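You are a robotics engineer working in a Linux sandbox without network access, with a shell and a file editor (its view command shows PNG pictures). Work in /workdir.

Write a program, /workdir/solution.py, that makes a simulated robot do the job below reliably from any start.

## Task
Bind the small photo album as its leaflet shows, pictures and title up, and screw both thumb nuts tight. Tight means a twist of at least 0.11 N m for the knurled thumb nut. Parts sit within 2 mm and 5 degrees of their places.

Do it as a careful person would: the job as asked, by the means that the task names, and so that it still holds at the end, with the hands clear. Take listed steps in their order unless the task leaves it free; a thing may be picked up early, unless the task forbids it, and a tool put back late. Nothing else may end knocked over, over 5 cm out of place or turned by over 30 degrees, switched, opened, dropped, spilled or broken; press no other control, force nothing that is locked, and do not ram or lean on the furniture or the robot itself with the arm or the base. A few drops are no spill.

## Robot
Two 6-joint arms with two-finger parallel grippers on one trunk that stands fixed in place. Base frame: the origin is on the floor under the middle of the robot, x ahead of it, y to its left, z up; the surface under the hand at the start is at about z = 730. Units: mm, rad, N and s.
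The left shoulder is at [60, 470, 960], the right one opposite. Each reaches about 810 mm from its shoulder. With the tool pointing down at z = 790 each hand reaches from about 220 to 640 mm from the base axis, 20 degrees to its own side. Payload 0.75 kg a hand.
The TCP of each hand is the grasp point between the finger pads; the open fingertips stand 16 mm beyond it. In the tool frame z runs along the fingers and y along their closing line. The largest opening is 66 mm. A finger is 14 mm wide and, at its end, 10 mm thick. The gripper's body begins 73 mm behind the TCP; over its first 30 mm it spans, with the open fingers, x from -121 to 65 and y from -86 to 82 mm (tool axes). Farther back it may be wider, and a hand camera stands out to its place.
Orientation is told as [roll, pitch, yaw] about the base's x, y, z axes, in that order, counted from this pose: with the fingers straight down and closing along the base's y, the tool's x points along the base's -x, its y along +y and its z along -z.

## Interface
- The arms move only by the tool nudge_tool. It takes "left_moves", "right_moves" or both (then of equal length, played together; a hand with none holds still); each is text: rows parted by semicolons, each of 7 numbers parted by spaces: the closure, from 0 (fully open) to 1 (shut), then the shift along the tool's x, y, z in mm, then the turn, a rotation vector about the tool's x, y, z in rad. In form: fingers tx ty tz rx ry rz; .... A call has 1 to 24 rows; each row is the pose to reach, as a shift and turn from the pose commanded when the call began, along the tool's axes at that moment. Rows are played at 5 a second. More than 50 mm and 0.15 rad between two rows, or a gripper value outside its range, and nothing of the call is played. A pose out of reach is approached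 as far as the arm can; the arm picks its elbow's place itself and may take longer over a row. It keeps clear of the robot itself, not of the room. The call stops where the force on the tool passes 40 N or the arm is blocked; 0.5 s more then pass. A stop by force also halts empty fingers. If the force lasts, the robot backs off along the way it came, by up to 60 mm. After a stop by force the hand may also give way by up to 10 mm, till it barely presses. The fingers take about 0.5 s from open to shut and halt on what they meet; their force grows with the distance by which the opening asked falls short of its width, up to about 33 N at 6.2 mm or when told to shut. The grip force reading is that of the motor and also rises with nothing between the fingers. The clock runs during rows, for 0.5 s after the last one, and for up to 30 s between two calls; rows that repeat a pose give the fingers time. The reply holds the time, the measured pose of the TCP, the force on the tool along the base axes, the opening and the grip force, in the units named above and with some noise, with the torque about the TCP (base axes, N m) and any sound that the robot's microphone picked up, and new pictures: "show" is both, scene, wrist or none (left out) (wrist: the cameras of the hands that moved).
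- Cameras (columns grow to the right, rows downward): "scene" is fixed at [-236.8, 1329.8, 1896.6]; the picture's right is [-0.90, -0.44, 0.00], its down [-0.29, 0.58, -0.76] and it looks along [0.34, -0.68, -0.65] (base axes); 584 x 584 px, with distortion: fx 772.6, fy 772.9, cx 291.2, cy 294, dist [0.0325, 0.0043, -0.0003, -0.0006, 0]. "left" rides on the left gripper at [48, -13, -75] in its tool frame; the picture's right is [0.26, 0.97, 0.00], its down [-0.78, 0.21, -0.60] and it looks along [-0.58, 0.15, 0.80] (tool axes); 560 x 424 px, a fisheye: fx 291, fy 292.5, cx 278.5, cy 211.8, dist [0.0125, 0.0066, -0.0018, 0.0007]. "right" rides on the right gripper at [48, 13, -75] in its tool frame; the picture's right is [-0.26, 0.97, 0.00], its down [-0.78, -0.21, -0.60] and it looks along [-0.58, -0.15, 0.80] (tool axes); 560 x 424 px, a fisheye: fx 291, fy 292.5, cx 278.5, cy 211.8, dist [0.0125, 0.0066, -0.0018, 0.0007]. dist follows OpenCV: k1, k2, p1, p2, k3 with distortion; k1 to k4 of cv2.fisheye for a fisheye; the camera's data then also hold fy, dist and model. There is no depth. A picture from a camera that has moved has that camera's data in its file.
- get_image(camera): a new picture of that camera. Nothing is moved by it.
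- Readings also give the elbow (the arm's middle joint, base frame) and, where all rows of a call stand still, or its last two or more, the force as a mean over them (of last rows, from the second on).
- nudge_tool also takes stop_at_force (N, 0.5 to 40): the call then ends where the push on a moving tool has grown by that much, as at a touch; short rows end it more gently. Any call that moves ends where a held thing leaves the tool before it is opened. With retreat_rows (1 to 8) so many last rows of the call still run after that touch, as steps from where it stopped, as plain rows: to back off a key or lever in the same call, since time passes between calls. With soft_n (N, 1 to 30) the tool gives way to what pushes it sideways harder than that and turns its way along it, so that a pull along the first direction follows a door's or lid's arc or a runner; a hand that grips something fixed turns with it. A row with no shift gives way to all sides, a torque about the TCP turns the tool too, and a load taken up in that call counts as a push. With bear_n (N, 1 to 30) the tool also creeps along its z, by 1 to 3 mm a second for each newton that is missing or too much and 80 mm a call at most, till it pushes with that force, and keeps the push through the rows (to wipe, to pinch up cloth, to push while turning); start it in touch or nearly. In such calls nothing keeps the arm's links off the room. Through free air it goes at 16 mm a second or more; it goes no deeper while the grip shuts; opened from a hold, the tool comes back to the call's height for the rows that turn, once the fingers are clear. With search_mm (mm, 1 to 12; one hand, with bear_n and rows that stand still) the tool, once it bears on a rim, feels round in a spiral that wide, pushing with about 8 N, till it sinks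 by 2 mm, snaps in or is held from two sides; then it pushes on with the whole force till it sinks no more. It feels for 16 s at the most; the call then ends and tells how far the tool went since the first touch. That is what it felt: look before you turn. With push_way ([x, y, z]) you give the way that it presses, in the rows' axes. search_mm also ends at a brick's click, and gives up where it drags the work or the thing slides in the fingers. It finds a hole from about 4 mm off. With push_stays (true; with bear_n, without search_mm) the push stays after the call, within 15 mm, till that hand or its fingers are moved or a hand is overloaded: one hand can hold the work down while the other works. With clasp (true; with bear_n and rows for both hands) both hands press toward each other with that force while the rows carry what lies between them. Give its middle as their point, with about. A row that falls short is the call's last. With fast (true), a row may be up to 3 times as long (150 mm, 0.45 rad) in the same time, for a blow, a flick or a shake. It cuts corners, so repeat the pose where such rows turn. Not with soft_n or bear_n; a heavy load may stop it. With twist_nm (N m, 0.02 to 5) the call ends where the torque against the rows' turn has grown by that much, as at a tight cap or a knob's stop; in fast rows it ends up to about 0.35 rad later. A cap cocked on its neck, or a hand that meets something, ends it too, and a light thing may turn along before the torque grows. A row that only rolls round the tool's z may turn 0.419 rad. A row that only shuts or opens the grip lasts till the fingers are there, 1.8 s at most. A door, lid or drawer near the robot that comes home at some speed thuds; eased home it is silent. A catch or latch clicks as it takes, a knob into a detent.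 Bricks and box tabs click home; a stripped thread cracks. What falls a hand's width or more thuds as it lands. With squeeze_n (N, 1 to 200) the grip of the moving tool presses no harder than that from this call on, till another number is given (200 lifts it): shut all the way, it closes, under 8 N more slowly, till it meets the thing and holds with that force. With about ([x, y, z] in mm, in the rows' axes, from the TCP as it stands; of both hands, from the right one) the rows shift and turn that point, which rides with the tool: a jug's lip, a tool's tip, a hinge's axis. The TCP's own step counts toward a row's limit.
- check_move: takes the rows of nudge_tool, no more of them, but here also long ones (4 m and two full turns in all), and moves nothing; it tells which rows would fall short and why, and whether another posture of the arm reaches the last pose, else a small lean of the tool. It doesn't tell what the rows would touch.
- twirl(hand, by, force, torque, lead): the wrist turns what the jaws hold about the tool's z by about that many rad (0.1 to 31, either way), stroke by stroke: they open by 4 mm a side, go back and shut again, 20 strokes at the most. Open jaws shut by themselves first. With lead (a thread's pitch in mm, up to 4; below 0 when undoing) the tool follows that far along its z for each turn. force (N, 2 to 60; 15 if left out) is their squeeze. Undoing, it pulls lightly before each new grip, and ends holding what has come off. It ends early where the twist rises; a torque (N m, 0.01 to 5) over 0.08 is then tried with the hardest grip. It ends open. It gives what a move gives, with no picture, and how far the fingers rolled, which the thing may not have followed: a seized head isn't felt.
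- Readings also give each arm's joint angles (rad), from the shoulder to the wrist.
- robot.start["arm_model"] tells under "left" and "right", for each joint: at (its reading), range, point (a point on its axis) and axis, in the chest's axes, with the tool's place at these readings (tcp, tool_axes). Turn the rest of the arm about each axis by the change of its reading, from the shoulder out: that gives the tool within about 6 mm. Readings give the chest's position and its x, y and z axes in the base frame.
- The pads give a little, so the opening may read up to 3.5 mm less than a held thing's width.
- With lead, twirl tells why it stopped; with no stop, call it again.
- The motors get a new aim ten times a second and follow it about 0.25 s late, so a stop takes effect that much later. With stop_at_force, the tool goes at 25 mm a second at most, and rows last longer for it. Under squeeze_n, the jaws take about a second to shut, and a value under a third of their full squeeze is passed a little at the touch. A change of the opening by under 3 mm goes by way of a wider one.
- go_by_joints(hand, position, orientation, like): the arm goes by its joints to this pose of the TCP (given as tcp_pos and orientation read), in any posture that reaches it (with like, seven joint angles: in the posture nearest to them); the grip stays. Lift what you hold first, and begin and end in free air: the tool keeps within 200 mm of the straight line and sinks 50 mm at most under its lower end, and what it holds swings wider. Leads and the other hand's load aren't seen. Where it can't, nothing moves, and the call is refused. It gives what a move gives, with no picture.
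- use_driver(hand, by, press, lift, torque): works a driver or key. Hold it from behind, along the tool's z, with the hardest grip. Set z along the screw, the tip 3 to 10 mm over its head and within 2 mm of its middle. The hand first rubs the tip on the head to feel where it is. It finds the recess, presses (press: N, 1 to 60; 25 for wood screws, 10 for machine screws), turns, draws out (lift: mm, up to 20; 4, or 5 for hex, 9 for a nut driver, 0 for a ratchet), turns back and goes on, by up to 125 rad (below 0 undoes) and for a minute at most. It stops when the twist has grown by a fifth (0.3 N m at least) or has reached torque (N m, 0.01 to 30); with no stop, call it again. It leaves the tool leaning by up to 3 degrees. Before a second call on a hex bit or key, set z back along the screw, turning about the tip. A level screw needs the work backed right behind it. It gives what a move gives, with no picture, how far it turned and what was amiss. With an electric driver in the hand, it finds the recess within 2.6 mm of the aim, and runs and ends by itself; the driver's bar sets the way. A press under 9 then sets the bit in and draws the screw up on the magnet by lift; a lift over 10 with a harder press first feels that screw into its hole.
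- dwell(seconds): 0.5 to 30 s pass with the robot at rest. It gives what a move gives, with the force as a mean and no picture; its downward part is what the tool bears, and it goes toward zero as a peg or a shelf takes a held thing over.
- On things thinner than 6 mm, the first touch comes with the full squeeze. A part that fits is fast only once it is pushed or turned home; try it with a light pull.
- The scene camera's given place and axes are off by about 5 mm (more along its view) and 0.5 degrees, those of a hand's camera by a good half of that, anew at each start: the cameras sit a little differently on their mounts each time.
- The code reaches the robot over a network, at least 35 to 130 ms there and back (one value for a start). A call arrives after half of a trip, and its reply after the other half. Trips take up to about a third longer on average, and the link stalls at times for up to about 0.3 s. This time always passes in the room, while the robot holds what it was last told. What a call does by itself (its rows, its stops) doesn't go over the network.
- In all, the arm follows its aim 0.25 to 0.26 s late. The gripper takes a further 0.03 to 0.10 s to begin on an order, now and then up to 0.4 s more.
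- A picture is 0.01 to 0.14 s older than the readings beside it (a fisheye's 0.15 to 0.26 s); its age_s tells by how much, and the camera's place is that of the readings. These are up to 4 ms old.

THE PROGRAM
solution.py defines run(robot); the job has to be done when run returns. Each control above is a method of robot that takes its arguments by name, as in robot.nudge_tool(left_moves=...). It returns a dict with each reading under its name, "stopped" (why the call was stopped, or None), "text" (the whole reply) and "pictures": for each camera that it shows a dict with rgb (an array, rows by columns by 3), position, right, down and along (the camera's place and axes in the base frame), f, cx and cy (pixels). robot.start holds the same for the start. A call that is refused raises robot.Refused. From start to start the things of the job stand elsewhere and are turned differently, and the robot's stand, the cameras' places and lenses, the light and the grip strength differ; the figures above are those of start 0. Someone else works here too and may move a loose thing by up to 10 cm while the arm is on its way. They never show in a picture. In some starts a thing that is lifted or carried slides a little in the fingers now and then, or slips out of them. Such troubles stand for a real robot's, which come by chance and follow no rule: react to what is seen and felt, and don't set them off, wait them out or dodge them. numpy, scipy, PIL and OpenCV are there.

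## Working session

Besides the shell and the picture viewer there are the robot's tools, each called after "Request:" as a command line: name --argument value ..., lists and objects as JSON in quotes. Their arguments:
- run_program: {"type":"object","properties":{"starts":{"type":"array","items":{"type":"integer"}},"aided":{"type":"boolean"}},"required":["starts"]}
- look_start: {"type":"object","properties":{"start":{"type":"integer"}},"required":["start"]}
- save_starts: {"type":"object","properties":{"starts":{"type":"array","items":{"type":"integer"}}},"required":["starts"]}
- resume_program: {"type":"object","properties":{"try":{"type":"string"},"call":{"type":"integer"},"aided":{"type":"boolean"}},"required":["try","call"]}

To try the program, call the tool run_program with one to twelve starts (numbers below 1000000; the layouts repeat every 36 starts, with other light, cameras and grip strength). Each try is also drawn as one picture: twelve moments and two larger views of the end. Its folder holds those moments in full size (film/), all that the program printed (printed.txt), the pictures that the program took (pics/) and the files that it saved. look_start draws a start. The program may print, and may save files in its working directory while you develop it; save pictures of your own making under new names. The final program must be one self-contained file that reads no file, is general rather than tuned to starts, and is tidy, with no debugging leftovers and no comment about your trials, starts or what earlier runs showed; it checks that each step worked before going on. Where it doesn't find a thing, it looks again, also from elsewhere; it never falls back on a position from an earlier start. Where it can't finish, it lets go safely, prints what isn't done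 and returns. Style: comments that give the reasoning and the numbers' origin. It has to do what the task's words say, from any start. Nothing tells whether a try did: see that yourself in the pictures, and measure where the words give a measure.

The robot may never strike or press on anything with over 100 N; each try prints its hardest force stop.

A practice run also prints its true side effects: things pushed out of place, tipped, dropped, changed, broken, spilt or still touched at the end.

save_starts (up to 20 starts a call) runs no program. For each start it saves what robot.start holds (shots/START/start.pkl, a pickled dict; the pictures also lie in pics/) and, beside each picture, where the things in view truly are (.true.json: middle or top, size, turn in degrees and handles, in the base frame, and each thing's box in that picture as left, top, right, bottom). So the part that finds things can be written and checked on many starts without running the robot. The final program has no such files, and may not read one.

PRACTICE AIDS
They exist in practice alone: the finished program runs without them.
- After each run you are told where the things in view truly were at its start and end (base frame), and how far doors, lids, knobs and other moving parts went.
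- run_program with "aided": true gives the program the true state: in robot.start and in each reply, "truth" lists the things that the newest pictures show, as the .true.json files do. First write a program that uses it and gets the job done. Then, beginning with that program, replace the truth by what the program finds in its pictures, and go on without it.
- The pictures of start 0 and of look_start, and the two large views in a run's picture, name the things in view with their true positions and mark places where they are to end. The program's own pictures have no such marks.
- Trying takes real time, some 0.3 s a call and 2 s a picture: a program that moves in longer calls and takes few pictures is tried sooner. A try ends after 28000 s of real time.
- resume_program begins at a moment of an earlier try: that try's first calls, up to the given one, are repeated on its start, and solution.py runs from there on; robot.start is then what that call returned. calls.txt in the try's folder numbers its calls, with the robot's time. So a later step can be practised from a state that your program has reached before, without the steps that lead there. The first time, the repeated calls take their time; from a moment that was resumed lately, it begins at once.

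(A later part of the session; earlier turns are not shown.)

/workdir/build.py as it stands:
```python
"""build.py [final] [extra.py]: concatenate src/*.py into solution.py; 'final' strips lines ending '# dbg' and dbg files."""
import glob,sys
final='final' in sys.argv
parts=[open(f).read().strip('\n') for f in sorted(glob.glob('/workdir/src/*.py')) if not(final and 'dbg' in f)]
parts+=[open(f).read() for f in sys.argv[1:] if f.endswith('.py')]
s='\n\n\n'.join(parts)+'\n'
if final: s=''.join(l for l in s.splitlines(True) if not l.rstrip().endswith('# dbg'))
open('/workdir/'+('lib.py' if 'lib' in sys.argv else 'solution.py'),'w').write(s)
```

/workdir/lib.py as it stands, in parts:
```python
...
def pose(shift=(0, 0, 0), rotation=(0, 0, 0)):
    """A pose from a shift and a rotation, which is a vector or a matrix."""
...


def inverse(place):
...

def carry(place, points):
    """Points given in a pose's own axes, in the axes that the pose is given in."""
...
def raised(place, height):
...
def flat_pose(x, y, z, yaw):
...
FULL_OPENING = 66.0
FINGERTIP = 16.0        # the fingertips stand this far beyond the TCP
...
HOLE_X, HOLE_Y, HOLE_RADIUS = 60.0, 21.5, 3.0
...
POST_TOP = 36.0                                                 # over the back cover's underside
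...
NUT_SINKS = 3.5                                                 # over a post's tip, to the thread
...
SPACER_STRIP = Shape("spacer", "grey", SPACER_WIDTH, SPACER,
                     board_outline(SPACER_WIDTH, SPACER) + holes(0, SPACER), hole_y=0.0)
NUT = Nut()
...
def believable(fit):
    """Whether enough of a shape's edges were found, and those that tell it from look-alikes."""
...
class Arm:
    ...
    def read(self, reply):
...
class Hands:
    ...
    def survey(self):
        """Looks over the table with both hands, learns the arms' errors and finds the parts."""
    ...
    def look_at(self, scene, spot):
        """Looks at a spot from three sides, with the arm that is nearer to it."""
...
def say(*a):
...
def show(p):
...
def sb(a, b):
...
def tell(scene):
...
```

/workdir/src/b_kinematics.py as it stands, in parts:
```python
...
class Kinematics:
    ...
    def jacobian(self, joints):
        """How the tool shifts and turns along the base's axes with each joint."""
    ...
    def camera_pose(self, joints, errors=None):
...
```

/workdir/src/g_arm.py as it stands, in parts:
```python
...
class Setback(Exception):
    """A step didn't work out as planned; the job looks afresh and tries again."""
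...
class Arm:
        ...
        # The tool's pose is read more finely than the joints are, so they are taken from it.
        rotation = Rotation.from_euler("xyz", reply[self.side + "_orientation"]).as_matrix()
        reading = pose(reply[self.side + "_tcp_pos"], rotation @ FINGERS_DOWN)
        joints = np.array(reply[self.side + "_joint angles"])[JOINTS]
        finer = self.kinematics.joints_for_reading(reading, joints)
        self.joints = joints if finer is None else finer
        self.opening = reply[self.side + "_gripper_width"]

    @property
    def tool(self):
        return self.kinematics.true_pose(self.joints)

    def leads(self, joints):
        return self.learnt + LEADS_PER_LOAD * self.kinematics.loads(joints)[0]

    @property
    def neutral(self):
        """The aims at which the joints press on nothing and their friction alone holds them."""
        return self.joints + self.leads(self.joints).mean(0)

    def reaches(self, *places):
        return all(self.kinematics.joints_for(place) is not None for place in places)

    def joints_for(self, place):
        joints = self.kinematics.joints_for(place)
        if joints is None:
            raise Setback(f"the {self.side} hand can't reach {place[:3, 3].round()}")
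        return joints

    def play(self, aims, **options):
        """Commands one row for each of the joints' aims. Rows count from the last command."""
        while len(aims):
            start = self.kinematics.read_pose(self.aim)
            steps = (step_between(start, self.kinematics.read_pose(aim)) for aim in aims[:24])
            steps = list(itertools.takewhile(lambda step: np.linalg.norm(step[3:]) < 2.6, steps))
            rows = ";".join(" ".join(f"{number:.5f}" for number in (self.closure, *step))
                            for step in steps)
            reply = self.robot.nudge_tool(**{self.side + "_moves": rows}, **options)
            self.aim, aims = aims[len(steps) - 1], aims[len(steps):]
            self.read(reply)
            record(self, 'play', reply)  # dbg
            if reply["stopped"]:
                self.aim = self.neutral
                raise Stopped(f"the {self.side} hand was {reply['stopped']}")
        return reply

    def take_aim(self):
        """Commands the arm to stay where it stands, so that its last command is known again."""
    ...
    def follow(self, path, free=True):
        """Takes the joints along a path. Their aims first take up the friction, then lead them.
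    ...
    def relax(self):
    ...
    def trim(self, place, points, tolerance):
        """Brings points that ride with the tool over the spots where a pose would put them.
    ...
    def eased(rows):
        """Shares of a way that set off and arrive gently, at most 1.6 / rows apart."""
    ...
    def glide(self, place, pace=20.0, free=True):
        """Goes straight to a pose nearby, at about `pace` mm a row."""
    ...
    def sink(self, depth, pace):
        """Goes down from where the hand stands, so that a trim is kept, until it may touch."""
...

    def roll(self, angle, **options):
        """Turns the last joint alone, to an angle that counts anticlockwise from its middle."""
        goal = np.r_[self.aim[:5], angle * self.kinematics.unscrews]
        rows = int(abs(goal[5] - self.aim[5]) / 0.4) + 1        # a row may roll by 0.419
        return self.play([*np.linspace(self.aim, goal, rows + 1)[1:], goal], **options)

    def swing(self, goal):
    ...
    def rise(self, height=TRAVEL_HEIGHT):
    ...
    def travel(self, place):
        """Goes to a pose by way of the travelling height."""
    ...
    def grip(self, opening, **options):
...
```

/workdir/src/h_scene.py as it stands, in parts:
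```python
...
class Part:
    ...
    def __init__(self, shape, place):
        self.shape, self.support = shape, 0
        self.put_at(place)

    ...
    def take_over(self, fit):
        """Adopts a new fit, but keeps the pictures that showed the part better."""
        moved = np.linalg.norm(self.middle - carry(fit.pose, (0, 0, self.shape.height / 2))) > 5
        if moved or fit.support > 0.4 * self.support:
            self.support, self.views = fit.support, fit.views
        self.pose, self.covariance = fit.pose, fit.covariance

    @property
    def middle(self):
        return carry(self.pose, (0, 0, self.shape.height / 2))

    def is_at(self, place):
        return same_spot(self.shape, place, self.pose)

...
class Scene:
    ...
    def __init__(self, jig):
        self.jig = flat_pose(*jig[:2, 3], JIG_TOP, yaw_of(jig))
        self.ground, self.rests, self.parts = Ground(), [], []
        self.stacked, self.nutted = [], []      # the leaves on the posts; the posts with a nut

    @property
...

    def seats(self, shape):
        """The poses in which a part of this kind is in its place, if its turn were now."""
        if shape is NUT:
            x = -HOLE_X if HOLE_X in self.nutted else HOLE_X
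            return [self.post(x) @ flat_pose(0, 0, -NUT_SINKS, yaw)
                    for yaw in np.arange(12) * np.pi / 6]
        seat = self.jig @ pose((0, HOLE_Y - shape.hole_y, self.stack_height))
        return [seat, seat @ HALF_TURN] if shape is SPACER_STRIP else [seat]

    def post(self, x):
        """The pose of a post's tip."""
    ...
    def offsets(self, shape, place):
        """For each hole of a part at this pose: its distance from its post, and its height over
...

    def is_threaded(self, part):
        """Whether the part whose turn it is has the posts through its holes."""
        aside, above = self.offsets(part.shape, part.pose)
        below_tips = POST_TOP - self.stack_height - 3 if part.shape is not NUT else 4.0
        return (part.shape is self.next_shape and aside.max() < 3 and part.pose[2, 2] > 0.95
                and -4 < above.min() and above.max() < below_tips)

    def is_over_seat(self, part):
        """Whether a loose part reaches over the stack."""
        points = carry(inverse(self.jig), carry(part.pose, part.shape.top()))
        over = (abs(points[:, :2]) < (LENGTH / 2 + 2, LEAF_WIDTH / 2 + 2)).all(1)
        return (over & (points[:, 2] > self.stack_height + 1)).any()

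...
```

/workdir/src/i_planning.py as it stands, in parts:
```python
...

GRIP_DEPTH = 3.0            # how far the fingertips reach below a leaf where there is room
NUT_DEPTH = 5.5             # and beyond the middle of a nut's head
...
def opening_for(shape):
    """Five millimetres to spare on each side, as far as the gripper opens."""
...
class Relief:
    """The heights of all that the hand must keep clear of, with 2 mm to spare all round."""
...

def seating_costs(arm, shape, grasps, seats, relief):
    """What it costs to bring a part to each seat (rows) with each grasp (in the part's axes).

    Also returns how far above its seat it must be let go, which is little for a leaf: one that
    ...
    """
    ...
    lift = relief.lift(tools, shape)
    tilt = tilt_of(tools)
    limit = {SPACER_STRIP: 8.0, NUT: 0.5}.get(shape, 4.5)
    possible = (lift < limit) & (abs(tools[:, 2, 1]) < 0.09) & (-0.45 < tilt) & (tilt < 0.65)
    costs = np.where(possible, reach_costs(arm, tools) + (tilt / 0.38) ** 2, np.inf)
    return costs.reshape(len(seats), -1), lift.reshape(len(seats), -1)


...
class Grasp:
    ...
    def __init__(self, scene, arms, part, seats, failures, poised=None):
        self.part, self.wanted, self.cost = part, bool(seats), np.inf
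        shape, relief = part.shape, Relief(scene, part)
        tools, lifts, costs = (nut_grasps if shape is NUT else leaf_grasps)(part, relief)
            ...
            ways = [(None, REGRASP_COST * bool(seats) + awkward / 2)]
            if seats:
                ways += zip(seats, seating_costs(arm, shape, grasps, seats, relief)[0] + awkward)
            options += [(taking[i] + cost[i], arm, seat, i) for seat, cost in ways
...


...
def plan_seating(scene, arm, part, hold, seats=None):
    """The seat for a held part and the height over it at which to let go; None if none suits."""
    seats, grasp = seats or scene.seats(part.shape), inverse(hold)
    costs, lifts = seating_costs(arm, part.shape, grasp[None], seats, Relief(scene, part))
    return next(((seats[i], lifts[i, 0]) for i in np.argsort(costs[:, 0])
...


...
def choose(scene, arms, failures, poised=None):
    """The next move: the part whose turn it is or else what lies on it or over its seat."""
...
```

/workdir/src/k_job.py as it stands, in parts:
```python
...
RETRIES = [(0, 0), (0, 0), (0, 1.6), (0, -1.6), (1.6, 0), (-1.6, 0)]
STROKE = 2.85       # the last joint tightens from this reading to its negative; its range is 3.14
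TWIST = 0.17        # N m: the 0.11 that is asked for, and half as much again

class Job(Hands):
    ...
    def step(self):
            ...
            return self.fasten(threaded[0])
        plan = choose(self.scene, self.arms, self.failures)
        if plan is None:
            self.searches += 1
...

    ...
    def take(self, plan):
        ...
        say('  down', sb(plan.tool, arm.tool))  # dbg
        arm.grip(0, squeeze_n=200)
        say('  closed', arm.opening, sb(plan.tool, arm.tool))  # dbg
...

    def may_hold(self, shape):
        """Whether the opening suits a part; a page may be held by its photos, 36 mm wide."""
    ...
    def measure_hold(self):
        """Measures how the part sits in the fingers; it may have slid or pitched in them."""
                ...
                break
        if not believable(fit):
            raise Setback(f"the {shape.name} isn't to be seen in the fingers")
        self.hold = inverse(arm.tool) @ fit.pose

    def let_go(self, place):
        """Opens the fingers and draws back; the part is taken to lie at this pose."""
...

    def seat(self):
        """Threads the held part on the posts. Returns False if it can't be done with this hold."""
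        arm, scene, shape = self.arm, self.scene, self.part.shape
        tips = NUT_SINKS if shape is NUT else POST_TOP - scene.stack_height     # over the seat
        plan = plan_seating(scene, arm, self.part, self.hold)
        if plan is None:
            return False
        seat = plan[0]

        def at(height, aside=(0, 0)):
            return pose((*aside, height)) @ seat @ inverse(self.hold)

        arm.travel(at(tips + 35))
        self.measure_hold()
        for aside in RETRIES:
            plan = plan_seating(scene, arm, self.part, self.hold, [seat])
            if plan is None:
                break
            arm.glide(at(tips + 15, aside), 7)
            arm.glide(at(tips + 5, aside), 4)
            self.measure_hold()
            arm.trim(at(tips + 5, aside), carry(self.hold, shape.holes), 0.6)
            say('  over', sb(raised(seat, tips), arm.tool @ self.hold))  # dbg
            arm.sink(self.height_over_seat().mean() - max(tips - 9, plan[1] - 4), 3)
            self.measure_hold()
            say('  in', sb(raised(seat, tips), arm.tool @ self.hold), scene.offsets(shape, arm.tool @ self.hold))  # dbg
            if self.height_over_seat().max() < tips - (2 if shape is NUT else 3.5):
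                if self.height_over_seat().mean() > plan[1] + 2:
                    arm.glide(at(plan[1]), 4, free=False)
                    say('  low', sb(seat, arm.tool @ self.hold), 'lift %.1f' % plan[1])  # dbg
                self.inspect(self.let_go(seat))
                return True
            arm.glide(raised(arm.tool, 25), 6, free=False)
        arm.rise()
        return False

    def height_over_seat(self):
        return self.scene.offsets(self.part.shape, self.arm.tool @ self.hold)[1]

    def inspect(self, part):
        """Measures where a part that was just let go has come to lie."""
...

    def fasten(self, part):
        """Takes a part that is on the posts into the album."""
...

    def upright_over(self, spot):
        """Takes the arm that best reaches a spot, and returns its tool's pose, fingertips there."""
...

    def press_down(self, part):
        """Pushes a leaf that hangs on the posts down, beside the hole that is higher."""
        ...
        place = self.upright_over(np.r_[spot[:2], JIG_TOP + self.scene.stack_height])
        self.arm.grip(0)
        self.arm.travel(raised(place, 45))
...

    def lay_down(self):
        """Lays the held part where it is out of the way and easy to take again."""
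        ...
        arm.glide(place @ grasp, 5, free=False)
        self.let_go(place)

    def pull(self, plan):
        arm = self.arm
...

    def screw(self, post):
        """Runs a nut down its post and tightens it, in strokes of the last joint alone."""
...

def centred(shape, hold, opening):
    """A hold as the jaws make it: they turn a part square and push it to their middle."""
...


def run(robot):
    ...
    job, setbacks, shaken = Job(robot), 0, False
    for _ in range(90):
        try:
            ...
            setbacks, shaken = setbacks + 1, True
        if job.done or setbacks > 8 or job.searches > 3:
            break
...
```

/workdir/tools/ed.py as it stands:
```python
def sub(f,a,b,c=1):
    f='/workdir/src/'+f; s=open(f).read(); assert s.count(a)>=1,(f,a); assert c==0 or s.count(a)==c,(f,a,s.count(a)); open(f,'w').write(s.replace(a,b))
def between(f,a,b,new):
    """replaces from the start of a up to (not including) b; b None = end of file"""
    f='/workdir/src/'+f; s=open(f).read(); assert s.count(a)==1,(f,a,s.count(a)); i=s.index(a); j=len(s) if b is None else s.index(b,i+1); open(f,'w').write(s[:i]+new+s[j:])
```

```bash
cd /workdir
PYTHONPATH=tools python - <<'EOF'
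from ed import *
# arm
sub('g_arm.py','''    def roll(self, angle, **options):
        """Turns the last joint alone, to an angle that counts anticlockwise from its middle."""
        goal = np.r_[self.aim[:5], angle * self.kinematics.unscrews]
        rows = int(abs(goal[5] - self.aim[5]) / 0.4) + 1        # a row may roll by 0.419
        return self.play([*np.linspace(self.aim, goal, rows + 1)[1:], goal], **options)
''','''    def press(self, depth):
        """Lowers the shoulder alone, which drags nothing sideways; returns how far the hand sank.

        A hand that is held up presses with about a newton for each millimetre that it is short.
        """
        height, lever = self.tool[2, 3], self.kinematics.jacobian(self.joints)[1][2, 1]
        step = np.eye(6)[1] * -depth / lever
        self.follow([self.joints + step * share for share in self.eased(3)], free=False)
        return height - self.tool[2, 3]

    def roll(self, angle, pace=0.4, **options):
        """Turns the last joint alone, to an angle that counts anticlockwise from its middle."""
        goal = np.r_[self.aim[:5], angle * self.kinematics.unscrews]
        rows = int(abs(goal[5] - self.aim[5]) / pace) + 1
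        return self.play([*np.linspace(self.aim, goal, rows + 1)[1:], goal], **options)
''')
sub('g_arm.py','''np.linalg.norm(step[3:]) < 2.6, steps))''','''np.linalg.norm(step[3:]) < 3, steps))''')
# scene
sub('h_scene.py','''        self.stacked, self.nutted = [], []      # the leaves on the posts; the posts with a nut
''','''        self.stacked = []       # the leaves on the posts
        self.nutted = {}        # for each post that has a nut, by its x: whether that is tight
''')
between('h_scene.py','    def is_threaded(self','    def is_over_seat','''    def is_threaded(self, shape, place):
        """Whether the part whose turn it is has the posts through its holes, if it lies so."""
        aside, above = self.offsets(shape, place)
        if shape is NUT:    # one that stands beside the post is 8 mm from it at least
            return shape is self.next_shape and aside[0] < 6 and above[0] < NUT_SINKS + 2
        return (shape is self.next_shape and aside.max() < 3 and place[2, 2] > 0.95
                and -5 < above.min() and above.max() < POST_TOP - self.stack_height - 3)

''')
sub('h_scene.py','''        self.shape, self.support = shape, 0
''','''        self.shape, self.support, self.laid = shape, 0, False
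''')
sub('h_scene.py','''        self.pose, self.covariance = fit.pose, fit.covariance

''','''        self.pose, self.covariance = fit.pose, fit.covariance
        self.laid &= np.linalg.norm(self.middle - before) < 20

''')
sub('h_scene.py','''        moved = np.linalg.norm(self.middle - carry(fit.pose, (0, 0, self.shape.height / 2))) > 5
        if moved or fit.support > 0.4 * self.support:
            self.support, self.views = fit.support, fit.views
        self.pose, self.covariance = fit.pose, fit.covariance
        self.laid &= np.linalg.norm(self.middle - before) < 20
''','''        before = self.middle
        self.pose, self.covariance = fit.pose, fit.covariance
        moved = np.linalg.norm(self.middle - before)
        if moved > 5 or fit.support > 0.4 * self.support:
            self.support, self.views = fit.support, fit.views
        self.laid = self.laid and moved < 20
''')
sub('h_scene.py','''    def is_at(self, place):''','''    @property
    def may_be_rolled(self):
        """Whether a spacer may lean sideways, which the pictures hardly show.

        Rolled by over 11 degrees, its diagonal, it turns on in the jaws and levers the posts over.
        Only one that rests on two different heights can lie so, unless it was laid there with care.
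        """
        pitch, roll = abs(self.pose[2, :2])
        return self.shape is SPACER_STRIP and not self.laid and (pitch > 0.035 or roll > 0.26)

    def is_at(self, place):''')
# planning
sub('i_planning.py','GRIP_DEPTH = 3.0 ','GRIP_DEPTH = 2.5 ')
sub('i_planning.py','def seating_costs(arm, shape, grasps, seats, relief):','def seating_costs(arm, shape, grasps, seats, relief, leeway=1.0):')
sub('i_planning.py','''    limit = {SPACER_STRIP: 8.0, NUT: 0.5}.get(shape, 4.5)
    possible = (lift < limit) & (abs(tools[:, 2, 1]) < 0.09) & (-0.45 < tilt) & (tilt < 0.65)
''','''    limit = {SPACER_STRIP: 3.0, NUT: -3.5}.get(shape, 0.0) + 4 * leeway
    possible = ((lift < limit) & (abs(tools[:, 2, 1]) < 0.09 * leeway)
                & (abs(tilt - 0.1) < 0.45 + 0.1 * leeway))
''')
sub('i_planning.py','grasp[None], seats, Relief(scene, part))','grasp[None], seats, Relief(scene, part), 1.8)')
sub('i_planning.py','''        self.part, self.wanted, self.cost = part, bool(seats), np.inf
''','''        self.part, self.wanted, self.cost = part, bool(seats) and not part.may_be_rolled, np.inf
''')
sub('i_planning.py','''            if seats:
                ways += zip''','''            if self.wanted:
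                ways += zip''')
# job
between('k_job.py','    @property\n    def done','        plan = choose(self.scene, self.arms, self.failures)\n','''    @property
    def done(self):
        return self.scene is not None and sum(self.scene.nutted.values()) == 2

    def step(self):
        if self.scene is None:
            self.scene = self.survey()
            tell(self.scene)  # dbg
        for x, tight in self.scene.nutted.items():
            if not tight:
                return self.screw(x)
        for part in self.scene.parts:
            if self.scene.is_threaded(part.shape, part.pose):
                return self.accept(part)
''')
sub('k_job.py','''        if not believable(fit):
            raise Setback(f"the {shape.name} isn't to be seen in the fingers")
        self.hold = inverse(arm.tool) @ fit.pose
''','''        if believable(fit):
            self.hold = inverse(arm.tool) @ fit.pose
        elif shape is not NUT:      # the fingers hide most of a nut
            raise Setback(f"the {shape.name} isn't to be seen in the fingers")
''')
between('k_job.py','    def seat(self):','    def inspect(','''    def seat(self):
        """Puts the held part in its place. Returns False if it can't be done with this hold."""
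        plan = plan_seating(self.scene, self.arm, self.part, self.hold)
        if plan is None:
            return False
        return (self.set_on_post if self.part.shape is NUT else self.thread)(plan[0])

    def holding(self, place, height, aside=(0, 0)):
        """The tool's pose that has the held part at a height over a place."""
        return pose((*aside, height)) @ place @ inverse(self.hold)

    def heights(self):
        """How far each hole of the held part is above its seat."""
        return self.scene.offsets(self.part.shape, self.arm.tool @ self.hold)[1]

    def thread(self, seat):
        """Lowers a leaf over both posts. It is on once it has sunk well below their tips."""
        arm, shape, tips = self.arm, self.part.shape, POST_TOP - self.scene.stack_height
        arm.travel(self.holding(seat, tips + 35))
        self.measure_hold()
        for aside in RETRIES:
            plan = plan_seating(self.scene, arm, self.part, self.hold, [seat])
            if plan is None:
                break
            arm.glide(self.holding(seat, tips + 15, aside), 7)
            arm.glide(self.holding(seat, tips + 5, aside), 4)
            self.measure_hold()
            arm.trim(self.holding(seat, tips + 5, aside), carry(self.hold, shape.holes), 0.6)
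            say('  over', sb(raised(seat, tips), arm.tool @ self.hold))  # dbg
            depth = np.clip(tips - plan[1], 7, 10)
            arm.sink(self.heights().mean() - tips + depth, 3)
            self.measure_hold()
            say('  in', sb(raised(seat, tips), arm.tool @ self.hold), self.heights() - tips, 'lift %.1f' % plan[1])  # dbg
            if self.heights().max() < tips - depth / 2:
                if self.heights().mean() > plan[1] + 2:
                    arm.glide(self.holding(seat, plan[1]), 4, free=False)
                self.inspect(self.let_go(seat))
                return True
            arm.glide(raised(arm.tool, 25), 6, free=False)
        arm.rise()
        return False

    def set_on_post(self, seat):
        """Lowers a nut onto its post, where it holds so that lifting it would lift the album.

        It sinks by only 3.5 mm, and a picture doesn't tell its height that well. So it is first
        touched down on the front cover, 35 mm from the post.
        """
        arm, scene = self.arm, self.scene
        beside = seat.copy()
        beside[:3, 3] = carry(scene.jig, (0.45 * scene.free_post, 10, scene.stack_height))
        arm.travel(self.holding(beside, 30))
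        for aside in RETRIES:
            self.measure_hold()
            arm.glide(self.holding(beside, 20), 8)
            arm.glide(self.holding(beside, 3), 4)
            if all(arm.press(5) > 1.0 for _ in range(5)):
                raise Setback("the nut doesn't meet the front cover")
            # The picture is sure only across its line of sight.
            nut = arm.tool @ self.hold
            sight = nut[:3, 3] - arm.kinematics.camera_pose(arm.joints)[:3, 3]
            say('  gauge %.1f' % (nut[2, 3] - beside[2, 3]))  # dbg
            self.hold = inverse(arm.tool) @ pose(sight * (beside - nut)[2, 3] / sight[2]) @ nut
            arm.glide(self.holding(beside, 28), 8)
            arm.glide(self.holding(seat, NUT_SINKS + 18, aside), 8)
            arm.glide(self.holding(seat, NUT_SINKS + 5, aside), 4)
            arm.trim(self.holding(seat, NUT_SINKS + 5, aside), [self.hold[:3, 3]], 0.5)
            say('  over', sb(seat, arm.tool @ self.hold))  # dbg
            arm.sink(self.heights()[0], 3)
            any(arm.press(5) < 1.0 for _ in range(3))
            say('  in', sb(seat, arm.tool @ self.hold))  # dbg
            if self.heights()[0] < 0.6 * NUT_SINKS:
                self.let_go(seat)
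                return True
            arm.glide(raised(arm.tool, 20), 6, free=False)
        arm.rise()
        return False

''')
between('k_job.py','    def fasten(self','    def upright_over','''    def accept(self, part):
        """Takes a part that is on the posts into the album."""
        scene = self.scene
        if part.shape is NUT:
            scene.nutted[scene.free_post] = False
        else:
            if scene.offsets(part.shape, part.pose)[1].max() > 2.5:
                self.press_down(part)
            scene.stacked.append(part.shape)
        scene.parts.remove(part)
        self.failures.clear()
        self.searches = 0
        say('DONE', part.shape.name)  # dbg

''')
sub('h_scene.py','''            x = -HOLE_X if HOLE_X in self.nutted else HOLE_X
            return [self.post(x) @ flat_pose(0, 0, -NUT_SINKS, yaw)''','''            return [self.post(self.free_post) @ flat_pose(0, 0, -NUT_SINKS, yaw)''')
sub('h_scene.py','''    def seats(self, shape):''','''    @property
    def free_post(self):
        return -HOLE_X if HOLE_X in self.nutted else HOLE_X

    def seats(self, shape):''')
sub('k_job.py','''        self.let_go(place)

    def pull''','''        self.let_go(place).laid = True

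    def pull''')
between('k_job.py','    def screw(self, post):','def centred(','''    def screw(self, x):
        """Runs a nut down its post, in strokes of the last joint alone, until it resists twice.

        The arm stops a quarter of a second late, and meanwhile the fingers roll off a nut that is
        fast. So the strokes are slow, and slower still once the nut has resisted.
        """
        place = self.upright_over(self.scene.post(x)[:3, 3] - (0, 0, 1))
        arm, resisted = self.arm, False
        place = place @ pose(rotation=(0, 0, arm.joints_for(place)[5] * arm.kinematics.unscrews
                                       - STROKE))
        arm.grip(opening_for(NUT))
        arm.travel(raised(place, 30))
        for stroke in range(16):
            if np.linalg.norm((arm.tool - place)[:3, 3]) > 3:
                arm.glide(raised(place, 14), 6)
                arm.glide(raised(place, 1), 4)
            arm.trim(place, [(0, 0, FINGERTIP)], 0.6 if stroke == 0 or resisted else 1.2)
            arm.relax()
            arm.grip(0)
            if not self.may_hold(NUT):
                del self.scene.nutted[x]
                raise Setback("there is no nut on the post")
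            before = arm.tool  # dbg
            if stroke % 8 == 0:     # a light push makes the thread catch
                arm.press(3)
            try:
                r = arm.roll(*((STROKE - 1.5, 0.07) if resisted else (-STROKE, 0.22)), twist_nm=TWIST)
                resisted = False
                say('    ', stroke, 'free', (before - place)[:3, 3], (arm.tool - place)[:3, 3], r[arm.side + '_ft_torque'][2], r[arm.side + '_gripper_force'])  # dbg
            except Stopped as stop:
                self.scene.nutted[x], resisted = resisted and "torque" in str(stop), True
                say('    ', stroke, 'STOP', (before - place)[:3, 3], (arm.tool - place)[:3, 3], 'at %.2f' % (arm.joints[5] * arm.kinematics.unscrews))  # dbg
                arm.take_aim()
            arm.relax()
            arm.grip(opening_for(NUT))
            if self.scene.nutted[x]:
                return arm.glide(raised(arm.tool, 50), 8)
            if np.linalg.norm((arm.tool - place)[:2, 3]) > 3:
                arm.glide(raised(arm.tool, 20), 6)
            arm.roll(STROKE)
        raise Setback("the nut doesn't come tight")

    def recover(self):
        """After a setback: gets clear, lays down what is still held and looks at what has become."""
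        arm, scene = self.arm, self.scene
        arm.take_aim()
        arm.grip(0 if self.part else min(FULL_OPENING, max(arm.opening + 8, opening_for(NUT))))
        spot = carry(arm.tool, (0, 0, FINGERTIP))
        if self.part and not self.may_hold(self.part.shape):
            scene.parts.remove(self.part)
            self.part = None
        elif self.part and scene.is_threaded(self.part.shape, arm.tool @ self.hold):
            self.let_go(arm.tool @ self.hold)
        arm.rise()
        if self.part:
            self.lay_down()
        elif scene:
            self.look_at(scene, spot)
            tell(scene)  # dbg


''')
sub('k_job.py','arm.grip(0, squeeze_n=200)','arm.grip(0)')
sub('k_job.py','TWIST = 0.17        # N m: the 0.11 that is asked for, and half as much again','TWIST = 0.15        # N m: the 0.11 that is asked for, and a third more')
sub('k_job.py','setbacks > 8 or job.searches > 3','setbacks > 5 or job.searches > 2')
sub('k_job.py','range(90)','range(50)')
EOF
python build.py lib && python build.py && grep -n "\.laid\|is_threaded" src/*.py | wc -l
```

```text
7
```

```bash
cd /workdir && wc -l src/*.py solution.py && python -c "import ast;ast.parse(open('solution.py').read())"
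```

```text
    84 src/a_geometry.py
   123 src/b_kinematics.py
   189 src/c_camera.py
   143 src/d_shapes.py
   236 src/e_fitting.py
    67 src/f_calibration.py
   214 src/g_arm.py
   312 src/h_scene.py
   293 src/i_planning.py
   103 src/j_survey.py
   371 src/k_job.py
    97 src/y_dbg.py
  2252 solution.py
  4484 total
```

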